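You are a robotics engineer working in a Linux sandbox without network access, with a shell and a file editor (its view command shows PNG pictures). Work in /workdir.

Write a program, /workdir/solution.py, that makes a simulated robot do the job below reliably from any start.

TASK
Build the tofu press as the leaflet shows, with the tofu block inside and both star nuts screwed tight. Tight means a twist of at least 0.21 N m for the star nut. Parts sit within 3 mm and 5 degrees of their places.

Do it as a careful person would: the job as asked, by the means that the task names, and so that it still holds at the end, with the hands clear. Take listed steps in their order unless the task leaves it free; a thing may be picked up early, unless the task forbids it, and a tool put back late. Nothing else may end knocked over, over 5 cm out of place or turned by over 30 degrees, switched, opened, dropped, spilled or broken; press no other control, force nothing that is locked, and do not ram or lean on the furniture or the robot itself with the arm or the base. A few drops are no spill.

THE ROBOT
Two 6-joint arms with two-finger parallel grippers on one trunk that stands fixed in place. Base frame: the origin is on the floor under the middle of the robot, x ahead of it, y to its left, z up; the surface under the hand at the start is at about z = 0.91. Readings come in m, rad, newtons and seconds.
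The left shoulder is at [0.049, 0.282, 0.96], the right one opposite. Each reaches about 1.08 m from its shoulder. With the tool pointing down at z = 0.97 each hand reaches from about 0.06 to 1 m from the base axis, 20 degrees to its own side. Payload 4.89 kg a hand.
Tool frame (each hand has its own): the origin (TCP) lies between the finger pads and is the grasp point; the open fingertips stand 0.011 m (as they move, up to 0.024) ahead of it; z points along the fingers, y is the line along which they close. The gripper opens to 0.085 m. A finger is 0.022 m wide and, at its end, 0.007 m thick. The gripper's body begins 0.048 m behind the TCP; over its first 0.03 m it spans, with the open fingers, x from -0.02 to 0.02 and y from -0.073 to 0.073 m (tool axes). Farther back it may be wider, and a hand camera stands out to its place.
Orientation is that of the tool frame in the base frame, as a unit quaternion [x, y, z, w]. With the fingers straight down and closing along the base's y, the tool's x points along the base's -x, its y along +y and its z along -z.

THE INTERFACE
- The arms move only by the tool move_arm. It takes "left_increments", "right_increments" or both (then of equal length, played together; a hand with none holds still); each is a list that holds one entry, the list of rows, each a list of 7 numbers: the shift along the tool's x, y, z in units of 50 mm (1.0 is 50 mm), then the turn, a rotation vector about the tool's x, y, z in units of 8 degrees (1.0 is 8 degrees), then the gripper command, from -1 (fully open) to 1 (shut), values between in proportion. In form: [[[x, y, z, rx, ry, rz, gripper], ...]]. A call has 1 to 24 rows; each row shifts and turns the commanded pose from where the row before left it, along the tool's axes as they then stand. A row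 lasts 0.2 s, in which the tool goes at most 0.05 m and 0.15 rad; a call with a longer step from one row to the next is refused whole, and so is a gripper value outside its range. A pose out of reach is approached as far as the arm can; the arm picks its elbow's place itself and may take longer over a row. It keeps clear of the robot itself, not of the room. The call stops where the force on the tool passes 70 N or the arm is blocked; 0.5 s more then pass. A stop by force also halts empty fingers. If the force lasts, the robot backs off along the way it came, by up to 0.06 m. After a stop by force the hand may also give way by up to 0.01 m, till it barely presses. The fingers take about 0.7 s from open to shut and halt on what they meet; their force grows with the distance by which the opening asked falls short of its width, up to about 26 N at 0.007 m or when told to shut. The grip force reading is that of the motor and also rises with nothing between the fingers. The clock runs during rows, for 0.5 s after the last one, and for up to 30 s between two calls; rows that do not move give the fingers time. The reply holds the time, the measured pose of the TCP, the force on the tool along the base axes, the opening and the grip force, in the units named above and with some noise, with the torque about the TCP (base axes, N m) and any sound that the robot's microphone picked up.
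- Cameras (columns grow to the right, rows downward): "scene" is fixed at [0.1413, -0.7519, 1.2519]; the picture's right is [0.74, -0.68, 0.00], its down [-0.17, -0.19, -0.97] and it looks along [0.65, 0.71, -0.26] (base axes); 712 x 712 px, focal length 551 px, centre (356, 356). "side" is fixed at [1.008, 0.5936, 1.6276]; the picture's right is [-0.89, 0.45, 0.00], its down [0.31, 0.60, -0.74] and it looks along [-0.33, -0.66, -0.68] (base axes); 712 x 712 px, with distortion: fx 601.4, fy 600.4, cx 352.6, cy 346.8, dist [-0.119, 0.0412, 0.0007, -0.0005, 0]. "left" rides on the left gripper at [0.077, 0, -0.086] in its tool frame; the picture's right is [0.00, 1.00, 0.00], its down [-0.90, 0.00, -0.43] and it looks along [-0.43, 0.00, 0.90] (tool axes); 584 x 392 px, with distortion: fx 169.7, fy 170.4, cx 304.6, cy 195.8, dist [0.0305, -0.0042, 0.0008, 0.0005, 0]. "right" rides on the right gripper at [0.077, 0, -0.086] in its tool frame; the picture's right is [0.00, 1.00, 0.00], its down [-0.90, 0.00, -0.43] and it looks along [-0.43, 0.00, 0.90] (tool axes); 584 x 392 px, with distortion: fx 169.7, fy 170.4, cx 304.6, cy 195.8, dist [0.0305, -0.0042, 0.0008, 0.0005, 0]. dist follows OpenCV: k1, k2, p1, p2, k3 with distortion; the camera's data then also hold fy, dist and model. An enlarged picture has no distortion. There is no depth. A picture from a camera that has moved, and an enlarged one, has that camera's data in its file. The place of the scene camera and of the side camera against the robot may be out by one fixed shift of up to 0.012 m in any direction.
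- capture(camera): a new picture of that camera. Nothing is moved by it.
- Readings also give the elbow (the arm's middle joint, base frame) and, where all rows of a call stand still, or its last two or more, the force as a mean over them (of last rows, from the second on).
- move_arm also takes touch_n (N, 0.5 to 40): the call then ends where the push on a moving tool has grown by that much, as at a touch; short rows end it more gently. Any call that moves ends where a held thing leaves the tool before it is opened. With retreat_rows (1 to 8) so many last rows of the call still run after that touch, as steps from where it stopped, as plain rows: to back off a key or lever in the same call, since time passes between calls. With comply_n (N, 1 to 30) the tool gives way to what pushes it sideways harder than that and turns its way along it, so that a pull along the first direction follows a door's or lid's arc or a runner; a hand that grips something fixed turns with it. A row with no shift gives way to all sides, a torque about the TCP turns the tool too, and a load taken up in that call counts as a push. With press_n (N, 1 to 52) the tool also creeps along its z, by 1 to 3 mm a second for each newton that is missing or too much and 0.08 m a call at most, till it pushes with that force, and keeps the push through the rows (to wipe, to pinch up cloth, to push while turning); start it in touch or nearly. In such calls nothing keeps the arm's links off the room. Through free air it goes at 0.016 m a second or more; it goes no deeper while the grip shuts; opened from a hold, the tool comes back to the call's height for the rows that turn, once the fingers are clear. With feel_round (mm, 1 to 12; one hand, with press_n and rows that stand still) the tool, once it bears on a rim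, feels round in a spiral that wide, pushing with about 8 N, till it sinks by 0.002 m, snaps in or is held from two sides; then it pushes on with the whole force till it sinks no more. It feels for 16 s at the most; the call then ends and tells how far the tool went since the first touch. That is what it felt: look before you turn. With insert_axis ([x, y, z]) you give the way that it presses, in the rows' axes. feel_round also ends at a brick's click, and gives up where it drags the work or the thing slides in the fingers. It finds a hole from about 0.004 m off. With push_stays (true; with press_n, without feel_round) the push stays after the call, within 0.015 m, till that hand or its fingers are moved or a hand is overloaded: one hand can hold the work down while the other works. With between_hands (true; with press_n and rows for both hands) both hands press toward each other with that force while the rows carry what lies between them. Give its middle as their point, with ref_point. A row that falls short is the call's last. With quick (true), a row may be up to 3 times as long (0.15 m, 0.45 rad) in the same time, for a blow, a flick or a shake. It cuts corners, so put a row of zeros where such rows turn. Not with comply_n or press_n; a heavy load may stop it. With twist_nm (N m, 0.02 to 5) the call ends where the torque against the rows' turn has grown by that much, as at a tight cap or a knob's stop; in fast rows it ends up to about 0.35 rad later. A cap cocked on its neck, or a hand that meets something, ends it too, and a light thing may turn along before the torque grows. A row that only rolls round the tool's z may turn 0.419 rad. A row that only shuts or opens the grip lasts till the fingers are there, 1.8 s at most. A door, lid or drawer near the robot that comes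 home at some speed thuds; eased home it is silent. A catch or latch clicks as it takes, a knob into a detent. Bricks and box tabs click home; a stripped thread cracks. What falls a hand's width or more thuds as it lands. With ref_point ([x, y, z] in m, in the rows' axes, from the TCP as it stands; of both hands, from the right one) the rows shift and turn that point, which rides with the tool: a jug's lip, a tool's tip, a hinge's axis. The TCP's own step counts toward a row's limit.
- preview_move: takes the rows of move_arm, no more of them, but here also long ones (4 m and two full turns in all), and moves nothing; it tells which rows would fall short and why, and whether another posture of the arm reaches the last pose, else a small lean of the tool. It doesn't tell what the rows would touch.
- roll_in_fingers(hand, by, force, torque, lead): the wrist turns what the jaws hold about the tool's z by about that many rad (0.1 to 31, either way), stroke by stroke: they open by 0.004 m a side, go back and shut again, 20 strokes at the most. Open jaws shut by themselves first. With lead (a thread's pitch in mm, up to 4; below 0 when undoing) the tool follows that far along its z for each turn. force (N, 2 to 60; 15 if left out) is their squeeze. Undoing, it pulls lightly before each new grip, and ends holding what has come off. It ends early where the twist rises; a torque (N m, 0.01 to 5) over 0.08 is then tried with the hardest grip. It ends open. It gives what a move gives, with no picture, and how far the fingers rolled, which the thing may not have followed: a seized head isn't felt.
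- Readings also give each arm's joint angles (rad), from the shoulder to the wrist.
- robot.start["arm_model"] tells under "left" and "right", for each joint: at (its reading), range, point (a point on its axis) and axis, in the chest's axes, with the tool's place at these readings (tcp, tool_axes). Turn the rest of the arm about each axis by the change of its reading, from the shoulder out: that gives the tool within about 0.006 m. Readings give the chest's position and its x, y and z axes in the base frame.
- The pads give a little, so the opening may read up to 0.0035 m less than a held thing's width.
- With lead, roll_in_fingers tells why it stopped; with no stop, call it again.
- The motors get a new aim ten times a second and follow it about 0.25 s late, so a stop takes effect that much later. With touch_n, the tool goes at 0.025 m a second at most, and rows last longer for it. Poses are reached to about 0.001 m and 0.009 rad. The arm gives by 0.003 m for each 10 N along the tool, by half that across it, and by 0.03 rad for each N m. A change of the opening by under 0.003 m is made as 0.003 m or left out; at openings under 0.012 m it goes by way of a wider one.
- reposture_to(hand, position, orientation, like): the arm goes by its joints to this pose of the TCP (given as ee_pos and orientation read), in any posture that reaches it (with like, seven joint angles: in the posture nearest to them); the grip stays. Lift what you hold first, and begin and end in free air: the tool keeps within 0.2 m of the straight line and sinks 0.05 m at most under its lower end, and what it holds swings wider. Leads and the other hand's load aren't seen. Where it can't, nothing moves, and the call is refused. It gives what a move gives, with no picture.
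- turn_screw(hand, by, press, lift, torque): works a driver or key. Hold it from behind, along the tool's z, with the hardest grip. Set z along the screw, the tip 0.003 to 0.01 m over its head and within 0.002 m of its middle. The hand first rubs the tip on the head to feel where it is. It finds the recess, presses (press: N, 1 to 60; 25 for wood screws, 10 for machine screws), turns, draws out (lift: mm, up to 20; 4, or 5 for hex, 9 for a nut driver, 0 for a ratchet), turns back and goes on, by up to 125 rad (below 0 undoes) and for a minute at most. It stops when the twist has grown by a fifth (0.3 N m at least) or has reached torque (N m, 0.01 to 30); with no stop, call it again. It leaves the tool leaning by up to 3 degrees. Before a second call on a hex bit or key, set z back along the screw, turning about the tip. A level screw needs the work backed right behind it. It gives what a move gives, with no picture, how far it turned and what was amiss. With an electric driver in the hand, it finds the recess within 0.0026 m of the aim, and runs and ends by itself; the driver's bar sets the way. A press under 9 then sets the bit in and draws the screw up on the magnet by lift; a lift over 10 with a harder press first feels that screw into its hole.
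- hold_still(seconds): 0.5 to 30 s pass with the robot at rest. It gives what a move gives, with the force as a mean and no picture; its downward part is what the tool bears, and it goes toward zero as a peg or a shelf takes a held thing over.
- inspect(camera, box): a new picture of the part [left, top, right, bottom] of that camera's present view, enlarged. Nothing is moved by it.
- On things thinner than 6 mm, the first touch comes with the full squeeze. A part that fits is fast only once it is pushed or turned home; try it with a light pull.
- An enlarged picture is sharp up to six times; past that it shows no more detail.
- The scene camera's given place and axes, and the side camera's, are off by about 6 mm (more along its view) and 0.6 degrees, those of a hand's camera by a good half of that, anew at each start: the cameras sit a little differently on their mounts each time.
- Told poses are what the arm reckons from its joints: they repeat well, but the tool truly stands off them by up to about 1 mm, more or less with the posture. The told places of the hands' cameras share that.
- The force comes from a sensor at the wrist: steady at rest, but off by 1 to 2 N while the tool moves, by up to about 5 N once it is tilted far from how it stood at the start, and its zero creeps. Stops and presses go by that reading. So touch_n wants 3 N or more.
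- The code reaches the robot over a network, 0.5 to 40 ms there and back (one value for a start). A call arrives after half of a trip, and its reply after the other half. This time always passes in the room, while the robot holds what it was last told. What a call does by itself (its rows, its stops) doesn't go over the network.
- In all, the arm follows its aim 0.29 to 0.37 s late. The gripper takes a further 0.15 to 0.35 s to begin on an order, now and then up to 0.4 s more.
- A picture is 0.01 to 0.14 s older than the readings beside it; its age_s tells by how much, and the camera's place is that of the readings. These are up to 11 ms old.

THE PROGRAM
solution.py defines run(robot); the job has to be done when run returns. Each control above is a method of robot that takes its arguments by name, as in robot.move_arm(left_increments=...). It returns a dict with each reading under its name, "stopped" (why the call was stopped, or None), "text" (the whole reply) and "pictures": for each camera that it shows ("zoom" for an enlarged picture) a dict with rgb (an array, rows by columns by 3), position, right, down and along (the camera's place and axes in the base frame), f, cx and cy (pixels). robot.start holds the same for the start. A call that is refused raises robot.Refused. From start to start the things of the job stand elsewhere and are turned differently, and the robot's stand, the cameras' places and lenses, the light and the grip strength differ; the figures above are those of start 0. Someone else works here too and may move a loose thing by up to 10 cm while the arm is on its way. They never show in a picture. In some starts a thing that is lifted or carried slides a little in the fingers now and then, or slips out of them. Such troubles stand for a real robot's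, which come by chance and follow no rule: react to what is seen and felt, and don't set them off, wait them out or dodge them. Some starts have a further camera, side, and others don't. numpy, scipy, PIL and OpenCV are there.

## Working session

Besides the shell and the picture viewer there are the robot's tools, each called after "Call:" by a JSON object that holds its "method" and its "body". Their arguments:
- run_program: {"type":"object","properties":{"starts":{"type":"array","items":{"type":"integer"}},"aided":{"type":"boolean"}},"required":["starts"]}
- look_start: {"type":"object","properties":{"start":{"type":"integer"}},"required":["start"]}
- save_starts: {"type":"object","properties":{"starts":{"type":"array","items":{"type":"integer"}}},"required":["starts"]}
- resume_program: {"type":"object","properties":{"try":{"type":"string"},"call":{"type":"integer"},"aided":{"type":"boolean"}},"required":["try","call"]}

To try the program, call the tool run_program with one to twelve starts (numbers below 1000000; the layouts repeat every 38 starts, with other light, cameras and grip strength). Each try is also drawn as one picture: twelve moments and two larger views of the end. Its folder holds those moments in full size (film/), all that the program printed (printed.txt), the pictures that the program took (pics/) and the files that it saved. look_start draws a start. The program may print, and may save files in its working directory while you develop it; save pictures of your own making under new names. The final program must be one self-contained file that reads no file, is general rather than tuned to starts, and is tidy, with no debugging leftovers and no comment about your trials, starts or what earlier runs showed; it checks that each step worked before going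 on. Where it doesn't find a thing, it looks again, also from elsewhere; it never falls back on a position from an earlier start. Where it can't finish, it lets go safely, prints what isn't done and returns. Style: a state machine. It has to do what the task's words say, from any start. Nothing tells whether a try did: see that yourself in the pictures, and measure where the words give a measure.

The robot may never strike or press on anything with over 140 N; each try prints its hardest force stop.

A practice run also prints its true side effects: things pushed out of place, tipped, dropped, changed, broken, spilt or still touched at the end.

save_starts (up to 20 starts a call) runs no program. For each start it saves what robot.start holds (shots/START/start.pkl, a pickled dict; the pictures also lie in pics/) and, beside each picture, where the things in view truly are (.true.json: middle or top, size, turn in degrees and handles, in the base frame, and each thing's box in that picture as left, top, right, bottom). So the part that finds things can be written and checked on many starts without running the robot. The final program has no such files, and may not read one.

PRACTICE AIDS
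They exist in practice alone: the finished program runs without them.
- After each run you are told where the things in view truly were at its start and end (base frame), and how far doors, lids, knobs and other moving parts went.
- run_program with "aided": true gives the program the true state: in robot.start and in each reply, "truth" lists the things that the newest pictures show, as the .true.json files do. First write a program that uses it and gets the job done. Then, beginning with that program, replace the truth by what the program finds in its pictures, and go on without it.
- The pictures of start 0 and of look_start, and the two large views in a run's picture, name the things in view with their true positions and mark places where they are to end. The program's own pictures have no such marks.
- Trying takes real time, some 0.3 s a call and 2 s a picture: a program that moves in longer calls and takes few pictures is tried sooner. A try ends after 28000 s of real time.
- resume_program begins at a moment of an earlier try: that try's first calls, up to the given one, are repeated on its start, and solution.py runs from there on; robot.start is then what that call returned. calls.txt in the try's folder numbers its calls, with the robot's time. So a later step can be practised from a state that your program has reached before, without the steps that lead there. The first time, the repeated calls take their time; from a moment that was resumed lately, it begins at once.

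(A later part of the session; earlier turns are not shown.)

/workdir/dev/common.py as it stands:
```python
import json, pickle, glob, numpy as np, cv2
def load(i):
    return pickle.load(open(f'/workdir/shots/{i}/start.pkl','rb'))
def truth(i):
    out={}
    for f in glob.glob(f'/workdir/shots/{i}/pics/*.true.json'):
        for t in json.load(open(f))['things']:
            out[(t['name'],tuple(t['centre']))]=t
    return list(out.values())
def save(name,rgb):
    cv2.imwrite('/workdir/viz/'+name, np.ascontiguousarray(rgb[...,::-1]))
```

```bash
cd /workdir; grep -B8 -A8 "missed the lid" runs/045_start74/log.txt | cut -c1-200; grep -E "   (plan|rescue|pull|drag)|PRINT|== [A-Z_]+ step 8" runs/045_start7[56]/log.txt | cut -c1-170 | sed -n '1,22p'; grep -c "settle" runs/045*/log.txt
```

```text
[167]      v63+64 on_check tofu r10 sup 0.68 firm 0.50 seen 0.58 d [-0.25 -0.36  0.35  1.08  0.49 -0.11] 
[167]      truth tofu block off [-0.22 -0.69 -0.34] {'yaw': -134.0, 'tilt': 0} yaw believed 46.1
[167] == PLAN step 6 left sim 297.7 real 632 cpu 48
[167]    plan lid left cost 2.3 tool [-0.   -0.   39.26] tilt 0 seat [ 0.  0. 62.]
[167] == FETCH step 6 left sim 297.7 real 632 cpu 48
[170]      v65 locate lid r12 sup 0.73 firm 0.72 seen 0.92 d [ 0.31 -1.12  0.   -0.    0.   -0.11] 
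[172]      feel False short [-0.27 -0.24 -0.96] F [ 0.2 -0.5  0.2] M [0.05 0.02 0.01]
[173]      grip 0.0 gap 0.0 28.5
[173] PRINT fetch: the fingers missed the lid
[173] == RECOVER step 6 left sim 311.9 real 650 cpu 48
[174]      grip 6.0 gap 0.0059 0.1
[175] == FIND step 6 left sim 315.1 real 654 cpu 48
[179]      v66 scan base r12 sup 0.70 firm 0.69 seen 0.96 d [ 1.09 -1.01  0.    0.   -0.   -0.27] [0.769, 0.063, 0.91]
[179]      v66 scan tofu r6 sup 0.59 firm 0.53 seen 1.00 d [ 2.15  0.63 -0.    0.    0.    0.43] [0.779, 0.086, 0.915]
[179]      v66 scan bar r6 sup 0.50 firm 0.24 seen 1.00 d [ 3.91  0.99  0.   -0.   -0.   -1.92] [0.816, 0.049, 0.91]
[181]      v67 scan base r12 sup 0.72 firm 0.72 seen 0.98 d [ 1.26 -0.96  0.    0.   -0.   -0.17] [0.769, 0.063, 0.91]
[181]      v67 scan rack r12 sup 0.56 firm 0.41 seen 0.63 d [-2.67  1.65 -0.   -0.    0.    1.77] [0.886, 0.225, 0.91]
runs/045_start75/log.txt:[14]    pull rack [-30.02 -17.99   0.  ] -24.0
runs/045_start75/log.txt:[32]    plan long board left cost 7.7 tool [12.25 -0.   53.21] tilt 30 seat [ 0. 34. 14.]
runs/045_start75/log.txt:[54]    plan long board left cost 4.5 tool [ 8.38 -0.   55.02] tilt 20 seat [  0. -34.  14.]
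runs/045_start75/log.txt:[76]    plan short board left cost 4.1 tool [14.75 -0.   57.21] tilt 30 seat [50.4  0.  20. ]
runs/045_start75/log.txt:[99]    plan short board left cost 4.1 tool [14.75 -0.   57.21] tilt 30 seat [-50.4   0.   20. ]
runs/045_start75/log.txt:[124]    plan drain grid right cost 5.1 tool [ 0.    0.   23.71] tilt 0 seat [ 0.  0. 20.]
runs/045_start75/log.txt:[151]    plan tofu right cost 1.8 tool [-0.  -0.  35.8] tilt 0 seat [ 0.  0. 29.]
runs/045_start75/log.txt:[176]    plan lid right cost 0.2 tool [-0.   -0.   39.26] tilt 0 seat [ 0.  0. 62.]
runs/045_start75/log.txt:[197]    plan bar right cost 0.1 tool [-0.   -0.   27.53] tilt 0 seat [ 0.  0. 94.]
runs/045_start75/log.txt:[220] == PLAN step 8 right sim 400.0 real 836 cpu 64
runs/045_start75/log.txt:[220]    rescue 0.0 right w30 tip[0, 0, 9] z[0.0, 0.0, -1.0] c0.0
runs/045_start75/log.txt:[220] == RESCUE step 8 right sim 400.0 real 859 cpu 76
runs/045_start75/log.txt:[227] == SET_DOWN step 8 right sim 426.2 real 890 cpu 76
runs/045_start75/log.txt:[232] == FIND step 8 right sim 434.3 real 903 cpu 76
runs/045_start75/log.txt:[238] == PLAN step 8 right sim 459.3 real 980 cpu 112
runs/045_start75/log.txt:[238]    rescue 0.0 right w30 tip[0, 0, 9] z[0.0, 0.0, -1.0] c0.0
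runs/045_start75/log.txt:[238] == RESCUE step 8 right sim 459.3 real 992 cpu 124
runs/045_start75/log.txt:[245] == SET_DOWN step 8 right sim 501.0 real 1039 cpu 124
runs/045_start75/log.txt:[251] == FIND step 8 right sim 516.5 real 1064 cpu 124
runs/045_start75/log.txt:[257] == PLAN step 8 right sim 543.9 real 1135 cpu 159
runs/045_start75/log.txt:[257]    rescue 0.0 right w30 tip[0, 0, 9] z[0.0, 0.0, -1.0] c0.0
runs/045_start75/log.txt:[257] == RESCUE step 8 right sim 543.9 real 1146 cpu 169
runs/045_start66/log.txt:10
runs/045_start67/log.txt:10
runs/045_start68/log.txt:10
runs/045_start69/log.txt:10
runs/045_start70/log.txt:10
runs/045_start71/log.txt:10
runs/045_start72/log.txt:10
runs/045_start73/log.txt:10
runs/045_start74/log.txt:10
runs/045_start75/log.txt:8
runs/045_start76/log.txt:8
runs/045_start77/log.txt:10
```

```bash
cd /workdir; grep -E "tofu|grip" runs/045_start69/log.txt | sed -n '/gave way/,$p' | grep -v " scan " | cut -c1-180 | sed -n 14,50p; python dev/show.py 045_start69 55 56 60 64
```

```text
[177]      grip 64.0 gap 0.064 0.1
[185]    search tofu worth 0.70 at [0.408, -0.1, 0.931] tilt 2 truth tofu block [ 0.26 -1.15  0.49] 0
[185]      v65+66+67 search tofu r0 sup 0.70 firm 0.00 seen 0.00 d [ 0.  0.  0. -0.  0. -0.] 
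[185]    plan tofu left cost 3.5 tool [-0.  -0.  35.8] tilt 0 seat [ 0.  0. 29.]
[187]      v68 locate tofu r12 sup 0.48 firm 0.40 seen 1.00 d [ 0.76 -0.12  0.    0.   -0.    1.66] 
[187] PRINT fetch: the tofu is not where it was
[188]      grip 64.0 gap 0.064 0.0
[195]    search tofu worth 0.70 at [0.408, -0.1, 0.931] tilt 2 truth tofu block [ 0.28 -1.2  -0.13] 0
[195]      v69+70+71 search tofu r0 sup 0.70 firm 0.00 seen 0.00 d [ 0.  0.  0. -0. -0.  0.] 
[195]    plan tofu left cost 4.3 tool [-8.   0.  35.8] tilt 0 seat [ 0.  0. 29.]
[198]      v72 locate tofu r12 sup 0.44 firm 0.30 seen 1.00 d [-0.23  0.67  0.    0.    0.    0.7 ] 
[198] PRINT fetch: the tofu is not where it was
[199]      grip 64.0 gap 0.064 0.0
[207]    search tofu worth 0.71 at [0.408, -0.1, 0.931] tilt 1 truth tofu block [ 0.13 -0.92 -0.04] 0
[207]      v73+74+75 search tofu r0 sup 0.71 firm 0.00 seen 0.00 d [0. 0. 0. 0. 0. 0.] 
[207]    plan tofu left cost 4.1 tool [-0.  -0.  35.8] tilt 0 seat [ 0.  0. 29.]
[209]      v76 locate tofu r12 sup 0.55 firm 0.51 seen 1.00 d [ 0.25 -0.3   0.   -0.   -0.    0.84] 
[213]      grip 50.8 gap 0.0512 0.5
[214]      grip 44.5 gap 0.0452 2.0
[216]      v78 reckon tofu r1 sup 0.66 firm 0.62 seen 1.00 d [ 0.24 -0.    0.11 -0.06 -0.35  0.34] 
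[216]      v78 reckon tofu r10 sup 0.75 firm 0.64 seen 0.98 d [-0.58  0.37  1.12 -0.06  0.21  0.27] 
[220]      v79+80 reckon tofu r1 sup 0.49 firm 0.58 seen 0.91 d [-0.09  0.26 -0.18 -0.04 -0.24  0.18] 
[220]      v79+80 reckon tofu r10 sup 0.58 firm 0.52 seen 0.89 d [ 0.46  0.39 -1.11 -0.24 -0.3  -0.11] 
[220]      truth tofu block off [ 0.07 -0.67  0.29] {'yaw': -134.0, 'tilt': 0} yaw believed 46.3
[224]      v81+82 reckon tofu r1 sup 0.65 firm 0.60 seen 0.87 d [-0.39  0.22  0.95 -0.12  0.06  0.04] 
[224]      v81+82 reckon tofu r10 sup 0.65 firm 0.59 seen 0.84 d [-0.31  0.34  0.95 -0.1   0.06 -0.11] 
[229]      v83+84 reckon tofu r1 sup 0.69 firm 0.66 seen 0.68 d [-0.28  0.28  0.33 -0.08 -0.01  0.2 ] 
[229]      v83+84 reckon tofu r10 sup 0.69 firm 0.66 seen 0.68 d [-0.28  0.28  0.33 -0.08 -0.01  0.2 ] 
[230]      grip 58.0 gap 0.0581 0.1
[231]      truth tofu block off [ 0.86 -0.36 -0.99] {'yaw': -133.0, 'tilt': 0} yaw believed 46.8
[233]      v85+86 on_check tofu r1 sup 0.64 firm 0.49 seen 0.52 d [ 0.26  0.82  0.27  0.08 -0.02  0.5 ] 
[233]      v85+86 on_check tofu r10 sup 0.64 firm 0.49 seen 0.52 d [ 0.26  0.94  0.33  0.26 -0.12  0.63] 
[233]      truth tofu block off [ 0.61 -0.5  -0.35] {'yaw': -133.0, 'tilt': 0} yaw believed 46.7
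[239]      grip 0.0 gap 0.0221 27.5
[253]      grip 28.0 gap 0.0281 0.1
[262]      grip 0.0 gap 0.0261 27.6
[276]      grip 32.0 gap 0.032 0.2
```

View /workdir/viz/m.png

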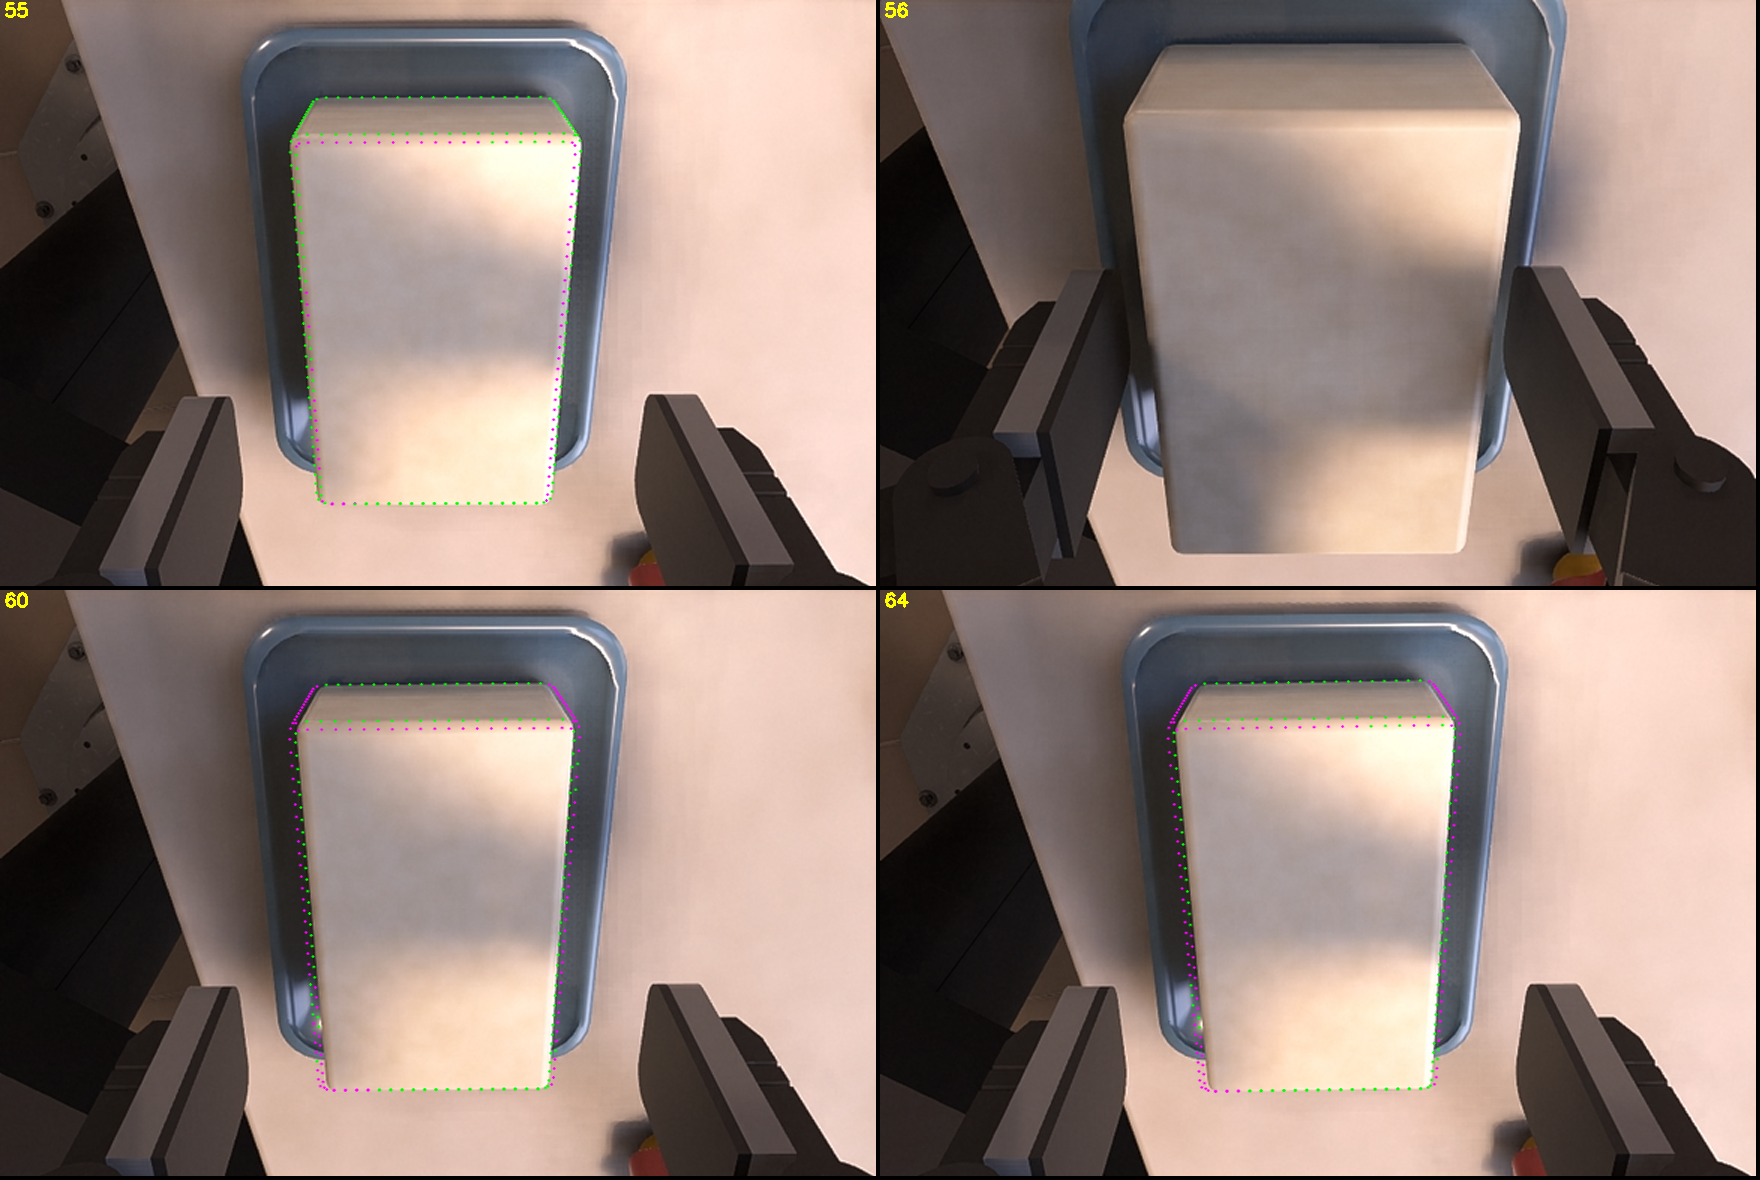

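```bash
cd /workdir; ls; wc -l src/*.py; cat dev/stub.py; cat src/g_job.py
```

```text
dev
keep
pics
runs
shots
solution.py
src
start0
viz
   216 src/a_geometry.py
   169 src/b_parts.py
   228 src/c_vision.py
   177 src/c_xsearch.py
   252 src/d_arm.py
   246 src/e_scene.py
   302 src/f_plan.py
   529 src/g_job.py
  2119 total
import sys; sys.path.insert(0,'/workdir/dev')
from hooks import run
from f_plan import *  # build:drop


# ---------------------------------------------------------------------------
# The job, as a state machine
# ---------------------------------------------------------------------------

State = enum.Enum("State", "SURVEY PLAN PULL FETCH CARRY INSERT ENGAGE SCREW TIGHTEN CHECK "
                           "RECOVER FIND DRAG RESCUE HAND_OVER SET_DOWN GIVE_UP FINISH DONE")

LOOKOUTS = [(0.8, 0.1), (0.43, -0.17), (0.6, 0.0), (0.9, 0.25), (0.4, 0.1), (0.7, -0.25), (0.65, 0.3), (0.35, -0.3)]
ASIDES = [(0.03, 0.0), (-0.1, -0.1), (-0.08, 0.12)]
TRIES, STATES_A_STEP = 9, 90
TIGHT = 0.42
TOFU_SQUEEZE = 5.5 * MM
SURE, LIKELY, STRAY = 0.6, 0.5, 0.14

NEAR = np.array([3 * MM, 3 * MM, 1 * MM, 0.1 * DEG, 0.1 * DEG, 2 * DEG])
GRIPPED = np.array([1.5 * MM, 1 * MM, 1.5 * MM, 0.3 * DEG, 0.4 * DEG, 0.4 * DEG])
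SLID = np.array([8 * MM, 1 * MM, 8 * MM, 0.3 * DEG, 6 * DEG, 0.4 * DEG])
SEATED = np.array([1 * MM, 1 * MM, 1 * MM, 0.5 * DEG, 0.5 * DEG, 1 * DEG])
PROBES = [(0, 0), (0, 0), (1, 0), (-1, 0), (0, 1), (0, -1)]


def foot(kind):
    """The two ends of a part's underside."""
    return np.array([[-0.5, 0, 0], [0.5, 0, 0]]) * kind.size


def refit(views, shape, T, boxes, near, far, margin, **options):
    """Fit a shape as it is expected to stand, unless the views speak for a larger move by the margin."""
    small, large = (fit(views, shape, T, boxes, reach, sigma, axes=UPRIGHT, **options)
                    for reach, sigma in ((MM, near), (10 * MM, far)))
    return large if large.support > small.support + margin else small


class Job:
    def __init__(self, robot):
        self.arms = [Arm(robot, "right"), Arm(robot, "left")]
        self.cameras = {arm: HandCamera(arm) for arm in self.arms}
        self.watcher = FixedCamera(robot)
        self.scene = Scene()
        self.planner = Planner(self.scene, self.arms)
        self.parked, self.built = set(), []
        self.tries = self.visits = self.balks = 0
        self.squash = TOFU_SQUEEZE
        self.part = self.sought = self.hold = None
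        self.plan = self.pull = self.rescue = self.drag = None

    arm = property(lambda self: self.arms[0])
    camera = property(lambda self: self.cameras[self.arm])
    base = property(lambda self: self.scene.first(BASE))
    step = property(lambda self: len(self.built))
    kind = property(lambda self: LEAFLET[self.step])

    def run(self, state):
        while state is not State.DONE:
            self.visits += 1
            if self.tries > TRIES or self.visits > STATES_A_STEP:
                state = State.GIVE_UP
            try:
                state = getattr(self, "on_" + state.name.lower())()
            except (Trouble, self.arm.robot.Refused) as trouble:
                print(f"{state.name.lower()}: {trouble}")
                self.tries, self.sought = self.tries + 1, getattr(trouble, "thing", None) or self.part
                state = State.DONE if state in (State.GIVE_UP, State.FINISH) else State.RECOVER

    # -- Arms and cameras ---------------------------------------------------

    def park(self, arm):
        if arm not in self.parked:
            spot = arm.shoulder + [0.42, math.copysign(0.26, arm.shoulder[1]), 0.32]
            arm.travel(shift(*spot) @ downward(math.pi), TRANSIT)
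            self.parked.add(arm)

    def use(self, arm):
        """Work with this arm from now on; the other one stands aside."""
        self.arms.sort(key=lambda other: other is not arm)
        self.park(self.arms[1])
        self.parked.discard(arm)
        if self.base and not self.camera.calibrated:
            self.calibrate()

    def overlook(self, spot, aside=(0, 0), distance=0.42):
        """A view of the counter round a spot, from high over a place beside it; None if no arm gets there."""
        target = np.array([spot[0], spot[1], COUNTER])
        arms = [arm for arm in self.arms if not self.scene.riders(arm)]
        options = [(arm, self.cameras[arm].vantage(target + [*aside, 0], distance, math.pi)) for arm in arms]
        options = [(arm, T) for arm, T in options if T is not None]
        if not options:
            return None
        arm, T = min(options, key=lambda option: lean(option[1]) + 0.25 * self.arms.index(option[0]))
        self.use(arm)
        arm.opening = arm.widest = OPENING
        arm.travel(T, TRANSIT)
        return self.camera.look(target + np.c_[circle(0.62 * distance), np.zeros(24)])

    def calibrate(self):
        """Look at the base with the wrist turned three ways, to learn how the camera sits."""
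        base, views = self.base, []
        target = apply(base.pose, [0, 0, DECK * MM])
        outward = math.atan2(*(target - self.arm.shoulder)[1::-1])
        for turned, aside in ((180, 0), (70, 0.05), (290, -0.05)):
            T = self.camera.vantage(target + base.pose[:3, 0] * aside, 0.27, outward + turned * DEG)
            if T is not None:
                self.arm.opening = OPENING
                self.arm.travel(T, TRANSIT)
                views.append(self.camera.look(base.points, 15))
        base.put(self.camera.calibrate(views, self.scene.shape(base), base.pose, self.scene.boxes(base)), None)

    def locate(self, view, part, reach):
        """Refresh a resting part's pose from a view. Tells how far it moved."""
        if part.views:
            result = refine(part.views + [view], part.kind, part.pose, self.scene.boxes(part))
            proven = fit([view], part.kind.shape, result.pose, self.scene.boxes(part), MM, SEATED)
        else:
            proven = result = self.scene.measure([view], part, reach)
        if proven.firm < (0.5 if part.carrier else 0.75) * part.kind.proof or proven.seen < 0.15:
            raise Trouble(f"the {part.kind.name} is not where it was", part)
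        moved = part.kind.apart(result.pose, part.pose)
        part.put(result.pose, part.carrier, part.views)
        return moved

    # -- Taking and letting go ----------------------------------------------

    def approach(self, part, hold):
        """Bring the open fingers over a part, and follow it to where the camera shows it."""
        arm = self.arm
        arm.opening = arm.widest = hold.opening
        things = [part.carrier, part] if part.carrier else [part]
        for _ in range(3):
            arm.travel(arm.within_reach(part.pose @ backed(part.kind, hold, STAND_OFF), 6 * MM), TRANSIT)
            view = self.camera.look(np.vstack([thing.points for thing in things]), 20)
            if sum(self.locate(view, thing, reach) for thing, reach in zip(things, (12 * MM, 3 * MM))) < 6 * MM:
                return
        raise Trouble(f"the {part.kind.name} does not keep still", part)

    def seize(self, part, hold):
        """Go in round a part and shut the fingers on it."""
        arm = self.arm
        ready = part.pose @ backed(part.kind, hold, 8 * MM)
        arm.move(ready, speed=CARRY)
        if hold.opening < hold.width + RELEASE_BY:
            arm.settle(ready, np.array([[0, 0, fingertip(hold.width)]]), 0.5 * MM)
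        if arm.feel(part.pose @ hold.tool, SLOW):
            self.balks += 1
            raise Trouble(f"the fingers met something on the way to the {part.kind.name}", part)
        if part.kind is TOFU:
            self.squeeze(part, hold)
        else:
            arm.grip(0)
            if abs(arm.gap - hold.width) > 3.5 * MM:
                raise Trouble(f"the fingers missed the {part.kind.name}", part)

    def squeeze(self, tofu, hold):
        """Measure the tofu, bring the pads up to it, and shut them by just as much as holds it."""
        view, boxes = self.camera.look(tofu.points, 10), self.scene.boxes(tofu)
        across = max(np.arange(46, 54.5, 0.5),
                     key=lambda width: fit([view], tofu_shape(width), tofu.pose, boxes, 2 * MM).support)
        width = hold.width + (across - TOFU.grip.width) * MM
        self.arm.grip(width + 0.8 * MM)
        self.arm.grip(width - self.squash)
        if self.arm.reading["stopped"]:
            raise Trouble("the tofu gave way in the fingers")

    def take(self, hold):
        self.use(hold.arm)
        self.approach(self.part, hold)
        self.seize(self.part, hold)
        self.hold = hold

    def lift_off(self):
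        """Lift the seized part free. Soft tofu shows only in a picture whether it has come along."""
        part, rest = self.part, self.part.pose
        part.put(rest, self.arm)
        self.arm.lift(12 * MM, SLOW)
        if part.kind is TOFU and self.reckon([self.camera.look(part.points, 10)]) > 3 * MM:
            part.put(rest, None)
            self.squash = min(self.squash + 0.3 * MM, TOFU_SQUEEZE + 0.6 * MM)
            raise Trouble("the tofu slides in the fingers")
        self.arm.lift(first_lift(part.kind) - 12 * MM, CARRY)

    def reckon(self, views):
        """Refresh the way that the part sits in the fingers. Tells how far it has slid in them."""
        part, tool = self.part, self.hold.tool
        start = self.arm.pose @ twist(untwist(part.local @ tool) * [1, 0, 1, 0, 1, 0]) @ inv(tool)
        shape = tofu_shape(self.arm.gap / MM - 0.7) if part.kind is TOFU else part.kind.shape
        held = refit(views, shape, start, self.scene.boxes(part), GRIPPED, SLID, 0.06 / len(views), pivot=tool)
        slide = norm((held.pose @ tool - self.arm.pose)[:3, 3])
        if held.support < 0.47 or slide > 22 * MM:
            raise Trouble(f"the {part.kind.name} is not seen in the fingers")
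        part.put(held.pose, self.arm)
        return slide

    def still_held(self):
        if self.part.kind is not TOFU:
            return self.arm.gap > self.hold.width - 4 * MM
        try:
            return self.reckon([self.camera.look(self.part.points, 10)]) < 15 * MM
        except Trouble:
            return False

    def let_go(self, opening, lift):
        self.arm.grip(opening)
        self.arm.lift(lift, 2 * SLOW)

    def put_down(self):
        """Set the held part down at its home or, failing that, on whatever is under it."""
        part, arm = self.part, self.arm
        goal = self.planner.setting(part, self.hold._replace(tool=inv(part.local)))[1]
        if goal is None:
            goal = shift(z=COUNTER - part.points[:, 2].min()) @ arm.aim
        else:
            arm.travel(arm.within_reach(shift(z=first_lift(part.kind)) @ goal, 3 * MM), TRANSIT, CARRY)
            arm.feel(shift(z=5 * MM) @ goal, SLOW, part.kind.push)
        arm.feel(shift(z=-MM) @ goal, CREEP, min(part.kind.push, TOUCH))
        part.put(part.pose, None)
        self.let_go(self.hold.opening, 40 * MM)

    # -- Placing ------------------------------------------------------------

    def free_seats(self):
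        """The seats that are left for this kind of part, the farthest first."""
        filled = [part.local for part in self.built if part.kind is self.kind]
        seats = [seat for seat in self.kind.seats if all(norm((T - seat)[:2, 3]) > 20 * MM for T in filled)]
        return sorted(seats, key=lambda seat: -norm((self.base.pose @ seat)[:2, 3]))

    def on_stud(self):
        """The seats over which the part stands upright, if it is a nut."""
        local = inv(self.base.pose) @ self.part.pose
        return [seat for seat in self.free_seats()
                if self.kind is NUT and local[2, 2] > 0.98 and norm((local - seat)[:3, 3] * [3, 3, 1]) < 12 * MM]

    def watch(self, reach):
        """Look at the press and the part from the hand and from the side, and refresh the press's pose."""
        part, base, scene = self.part, self.base, self.scene
        points = np.vstack([base.points, part.points])
        views = [self.camera.look(points), self.watcher.look(points, self.arm.boxes + self.arms[1].boxes)]
        base.put(on_counter(base.pose), None)
        shape = loaded(BASE, [(other.kind, other.local) for other in self.built])
        boxes = part.kind.shape.boxes_at(part.pose) + [box for other in scene.others(base)
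                                                       for box in other.kind.shape.boxes_at(other.pose)]
        press = fit(views[:1], shape, base.pose, boxes, reach, NEAR)
        if press.firm < 0.38:
            raise Trouble("the press is not where it was", base)
        base.put(press.pose, None)
        return views if self.watcher.align(views[1], shape, base.pose, boxes) else views[:1]

    def observe(self, reach):
        self.reckon(self.watch(reach))

    def tool_for(self, height, offset=(0, 0)):
        """The tool's pose that holds the part over its seat, its underside at this height on the base."""
        seat = self.plan.seat
        return self.base.pose @ shift(z=height - seat[2, 3]) @ seat @ shift(*offset) @ inv(self.part.local)

    def heights(self):
        """How high on the base the two ends of the part's underside are."""
        return apply(inv(self.base.pose) @ self.part.pose, foot(self.kind))[:, 2]

    def line_up(self, offset=(0, 0)):
        """Hover just over the entry, as exactly as the pictures and the arm allow."""
        arm, kind = self.arm, self.kind
        for _ in range(3):
            if self.heights().min() > kind.entry + 5 * HOVER:
                arm.move(self.tool_for(kind.entry + 4 * HOVER), speed=CARRY)
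            if arm.feel(self.tool_for(kind.entry + HOVER, offset), SLOW):
                arm.lift(3 * HOVER, SLOW)
            self.observe(3 * MM)
            error = untwist(inv(arm.pose) @ self.tool_for(kind.entry + HOVER, offset))
            if norm(error[:3]) < 2.5 * MM and norm(error[3:]) < 1 * DEG:
                break
        arm.settle(self.tool_for(kind.entry + HOVER, offset), apply(self.part.local, foot(kind)), kind.play)

    def tick_off(self):
        self.built.append(self.part)
        self.tries = self.visits = self.balks = self.planner.whim = 0
        return State.PLAN

    # -- States of the build ------------------------------------------------

    def on_survey(self):
        aside = ASIDES[self.tries % 3] if self.tries else (0, 0)
        for kinds, extras in (([BASE], []), (ON_COUNTER, [SCALE])):
            for spot in LOOKOUTS:
                view = self.scene.missing(kinds) and self.overlook(spot, aside)
                if view:
                    self.scene.scan(view, self.scene.missing(kinds + extras))
            if self.scene.missing(kinds):
                raise Trouble("not found: " + ", ".join(kind.name for kind in self.scene.missing(kinds)))
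        self.planner.note_kit()
        return State.PLAN

    def on_plan(self):
        """Choose the next part, a fallen one first, and the way to get it to its seat."""
        if self.step == len(LEAFLET):
            return State.FINISH
        parts = [part for part in self.scene.parts if part.kind is self.kind and part not in self.built]
        for self.part in sorted(parts, key=lambda part: (not part.views, -norm(part.pose[:2, 3]))):
            seats = self.on_stud() or self.free_seats()[:1 if self.kind is NUT else 2]
            self.plan = self.planner.plan(self.part, seats, self.arms)
            options = [(self.plan, State.FETCH)]
            if not self.plan or self.plan.cost > 12:
                self.pull = self.planner.pull(self.part, seats, self.arms)
                self.rescue = None if self.part.carrier else self.planner.rescue(self.part, seats, self.arms)
                options += [(self.pull, State.PULL), (self.rescue, State.RESCUE)]
            options = sorted((option.cost, state.value) for option, state in options if option)
            if not self.part.carrier and (not options or self.balks > 1) and (len(parts) == 1 or self.tries < 5):
                self.drag = self.planner.drag(self.part, self.arms)
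                if self.drag:
                    return State.DRAG
            if options:
                return State(options[0][1])
        raise Trouble(f"no way to take the {self.kind.name}")

    def on_pull(self):
        pull, hold = self.pull, self.pull.hold
        self.use(hold.arm)
        self.approach(pull.handle, hold)
        self.seize(pull.handle, hold)
        start = self.arm.aim
        self.arm.play([slid(pull, share) @ start for share in np.linspace(0, 1, 17)[1:]], touch_n=14)
        pull.thing.put(on_counter(self.arm.pose @ inv(start) @ pull.thing.pose), None)
        self.let_go(hold.width + RELEASE_BY, 50 * MM)
        self.locate(self.camera.look(pull.thing.points, 15), pull.thing, 8 * MM)
        return State.PLAN

    def on_fetch(self):
        self.take(self.plan)
        if self.on_stud():
            return State.SCREW
        self.lift_off()
        return State.CARRY

    def on_carry(self):
        self.use(self.plan.arm)
        goal = self.arm.within_reach(self.tool_for(HEADROOM - COUNTER))
        self.arm.travel(goal, goal[2, 3], CARRY)
        self.observe(10 * MM)
        return State.ENGAGE if self.kind is NUT else State.INSERT

    def on_insert(self):
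        """Lower the part by touch. If it tips because one end has caught, try again toward the other end."""
        arm, kind, part = self.arm, self.kind, self.part
        lowest, along = lowest_carry(kind), 0.0
        for probe in PROBES:
            self.line_up(np.multiply(probe, 0.9 * MM) + [along, 0])
            arm.feel(shift(z=lowest - self.heights().mean()) @ arm.aim, CREEP, kind.push)
            self.observe(2 * MM)
            rear, front = self.heights()
            if max(rear, front) < lowest + 2.5 * MM:
                part.put(self.base.pose @ self.plan.seat, self.base)
                self.let_go(self.plan.width + RELEASE_BY, 30 * MM)
                return State.CHECK
            if abs(rear - front) > 2 * MM:
                along += math.copysign(1.2 * MM, rear - front)
            arm.lift(kind.entry + 2 * HOVER - min(rear, front), SLOW)
        raise Trouble(f"the {kind.name} does not go in")

    def on_engage(self):
        self.line_up()
        self.arm.play([self.arm.aim] * 8, press_n=6)
        if abs(self.heights().mean() - STUD_TOP * MM) > 2.5 * MM:
            raise Trouble("the nut does not sit on its stud")
        return State.SCREW

    def on_screw(self):
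        self.part.put(self.base.pose @ self.plan.seat, self.base)
        for _ in range(3):
            if self.arm.call("roll_in_fingers", by=31, lead=1.25, torque=0.22):
                return State.TIGHTEN
        raise Trouble("the nut turns without coming down")

    def on_tighten(self):
        """Bear down on the nut, so that the press can't turn on the counter, and twist."""
        arm = self.arm
        arm.grip(0)
        rest = arm.read("wrist_torque")[2]
        arm.move(shift(z=-6 * MM) @ arm.aim, speed=CREEP)
        for _ in range(30):
            arm.play([arm.aim @ turn(z=3 * DEG)])
            if arm.read("wrist_torque")[2] - rest > TIGHT:
                self.let_go(arm.gap + 14 * MM, 40 * MM)
                return State.CHECK
        raise Trouble("the nut does not get tight")

    def on_check(self):
        part, base = self.part, self.base
        views = self.watch(5 * MM)
        boxes = self.scene.boxes(part)
        if part.kind is NUT:
            part.put(max((fit(views, NUT.shape, part.pose @ turn(z=a * DEG), boxes, 3 * MM) for a in (-20, 0, 20)),
                         key=lambda result: result.support).pose, base)
        result = refit(views, part.kind.shape, part.pose, boxes, SEATED, LOOSE, 0.07)
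        if result.support < 0.47 or not part.kind.sits(result.pose, part.pose):
            raise Trouble(f"the {part.kind.name} does not sit in its place")
        return self.tick_off()

    def on_finish(self):
        self.park(self.arm)
        print("The press is built.")
        return State.DONE

    # -- States that mend a trouble -----------------------------------------

    def on_recover(self):
        """Get the hands clear. A part that is still held is tried again or put back; anything else is sought."""
        if self.part is None:
            return State.SURVEY
        part, self.planner.whim, self.watcher.aligned = self.part, self.tries - 1, False
        self.arms.sort(key=lambda arm: (arm is not part.carrier, arm in self.parked))
        if part.carrier is self.base or part.carrier is self.arm and not self.still_held():
            part.put(part.pose, None)
        for arm in reversed(self.arms):
            if arm is not part.carrier and arm not in self.parked:
                arm.release(RELEASE_BY)
                arm.back(45 * MM)
        self.use(self.arm)
        if part.carrier is not self.arm:
            return State.FIND
        self.arm.lift(HEADROOM - part.points[:, 2].min(), 2 * SLOW)
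        if self.sought is not part:
            return State.FIND
        return State.CARRY if self.hold is self.plan and self.tries % 3 else State.SET_DOWN

    def on_find(self):
        """Look for the sought thing round its last place, then at its home, then all over the counter."""
        thing, sightings = self.sought, []
        kinds = [kind for kind in ON_COUNTER if kind is not thing.kind or not kind.seats]
        last = thing.pose[:2, 3]
        for spot in [last, thing.home[:2, 3]] + sorted(LOOKOUTS, key=lambda spot: norm(spot - last)):
            views = []
            for view in filter(None, (self.overlook(spot, aside, 0.36) for aside in ASIDES)):
                views.append(view)
                if thing in self.scene.scan(view, kinds + self.scene.missing([SCALE])):
                    return State.CARRY if self.part.carrier in self.arms else State.PLAN
            if thing.kind.seats and len(views) > 1:
                known = [(other.kind.shape, other.pose) for other in self.scene.others(thing)]
                hints = [thing.home] + [self.base.pose @ seat for seat in self.free_seats() if thing is self.part]
                T, worth = Search(views, thing.kind, known).best(spot, hints)
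                if worth > LIKELY and outside(self.planner.kit, [T[:3, 3]]) < STRAY:
                    sightings.append((worth, T, views))
                    if worth > SURE:
                        return self.found(thing, *sightings[-1])
        self.tries += 3
        if not sightings:
            raise Trouble(f"the {thing.kind.name} was not found", thing)
        return self.found(thing, *max(sightings, key=lambda sighting: sighting[0]))

    def found(self, part, worth, T, views):
        """Note how a part was found: in a seat, at its home, upright on the counter or anyhow."""
        for seat in self.free_seats() if part is self.part and part.kind is not NUT and worth > SURE else []:
            if part.kind.sits(T, self.base.pose @ seat):
                part.put(self.base.pose @ seat, self.base)
                return self.tick_off()
        if part.kind.sits(T, part.home):
            part.put(part.home, part.origin[0])
        elif part.kind.sits(T, on_counter(T)):
            part.put(on_counter(T), None)
        else:
            part.put(T, None, views)
        return State.PLAN

    def on_drag(self):
        """Press on the part with the shut fingers and slide it to where they can get round it."""
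        drag = self.drag
        self.use(drag.arm)
        arm = self.arm
        arm.opening = 0.0
        arm.travel(arm.within_reach(drag.tool @ shift(z=-STAND_OFF), 3 * MM), TRANSIT)
        arm.feel(drag.tool @ shift(z=5 * MM), SLOW, min(self.kind.push, TOUCH))
        arm.play([arm.aim] * 4 + arm.path(arm.aim, shift(*drag.step) @ arm.aim, SLOW), press_n=min(self.kind.push, 6))
        arm.back(STAND_OFF)
        self.part.put(shift(*drag.step) @ self.part.pose, None)
        self.sought, self.balks, self.planner.whim = self.part, 0, self.tries
        self.tries += 1
        return State.FIND

    def on_rescue(self):
        if self.rescue.second and not self.cameras[self.rescue.second.arm].calibrated:
            self.use(self.rescue.second.arm)
        self.take(self.rescue.first)
        self.lift_off()
        return State.HAND_OVER if self.rescue.second else State.SET_DOWN

    def on_hand_over(self):
        part, (giver, taker), hold = self.part, self.arms, self.rescue.second
        giver.travel(self.rescue.meeting @ self.hold.tool, TRANSIT + 20 * MM, CARRY)
        self.parked.discard(taker)
        taker.opening = taker.widest = hold.opening
        ready = part.pose @ backed(part.kind, hold, STAND_OFF)
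        apart = unit((giver.pose - ready)[:3, 2] * [1, 1, 0]) * 0.1
        taker.move(shift(*apart) @ ready, ready)
        views = [self.cameras[arm].look(part.points, 15) for arm in self.arms]
        seen = refine(views, part.kind, part.pose, giver.boxes + taker.boxes, TUMBLED / 2)
        if seen.support < 0.45:
            raise Trouble(f"the {part.kind.name} is not seen in the fingers")
        part.put(seen.pose, giver)
        self.arms.reverse()
        self.seize(part, hold)
        part.put(taker.pose @ inv(hold.tool), taker)
        self.hold = self.plan = hold
        giver.release(OPEN_BY)
        giver.back(45 * MM)
        giver.move(shift(*-apart) @ giver.aim)
        self.park(giver)
        return State.CARRY if isinstance(hold, Plan) else State.SET_DOWN

    def on_set_down(self):
        self.use(self.part.carrier)
        self.put_down()
        self.sought = self.part
        return State.FIND

    def on_give_up(self):
        print("Not done: " + ", ".join(kind.name for kind in LEAFLET[self.step:]))
        for arm in self.arms[:]:
            if self.scene.riders(arm):
                self.arms.sort(key=lambda other: other is not arm)
                self.put_down()
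            elif arm not in self.parked:
                arm.release(RELEASE_BY)
                arm.back(45 * MM)
            self.park(arm)
        return State.DONE


def run(robot):
    Job(robot).run(State.SURVEY)
```

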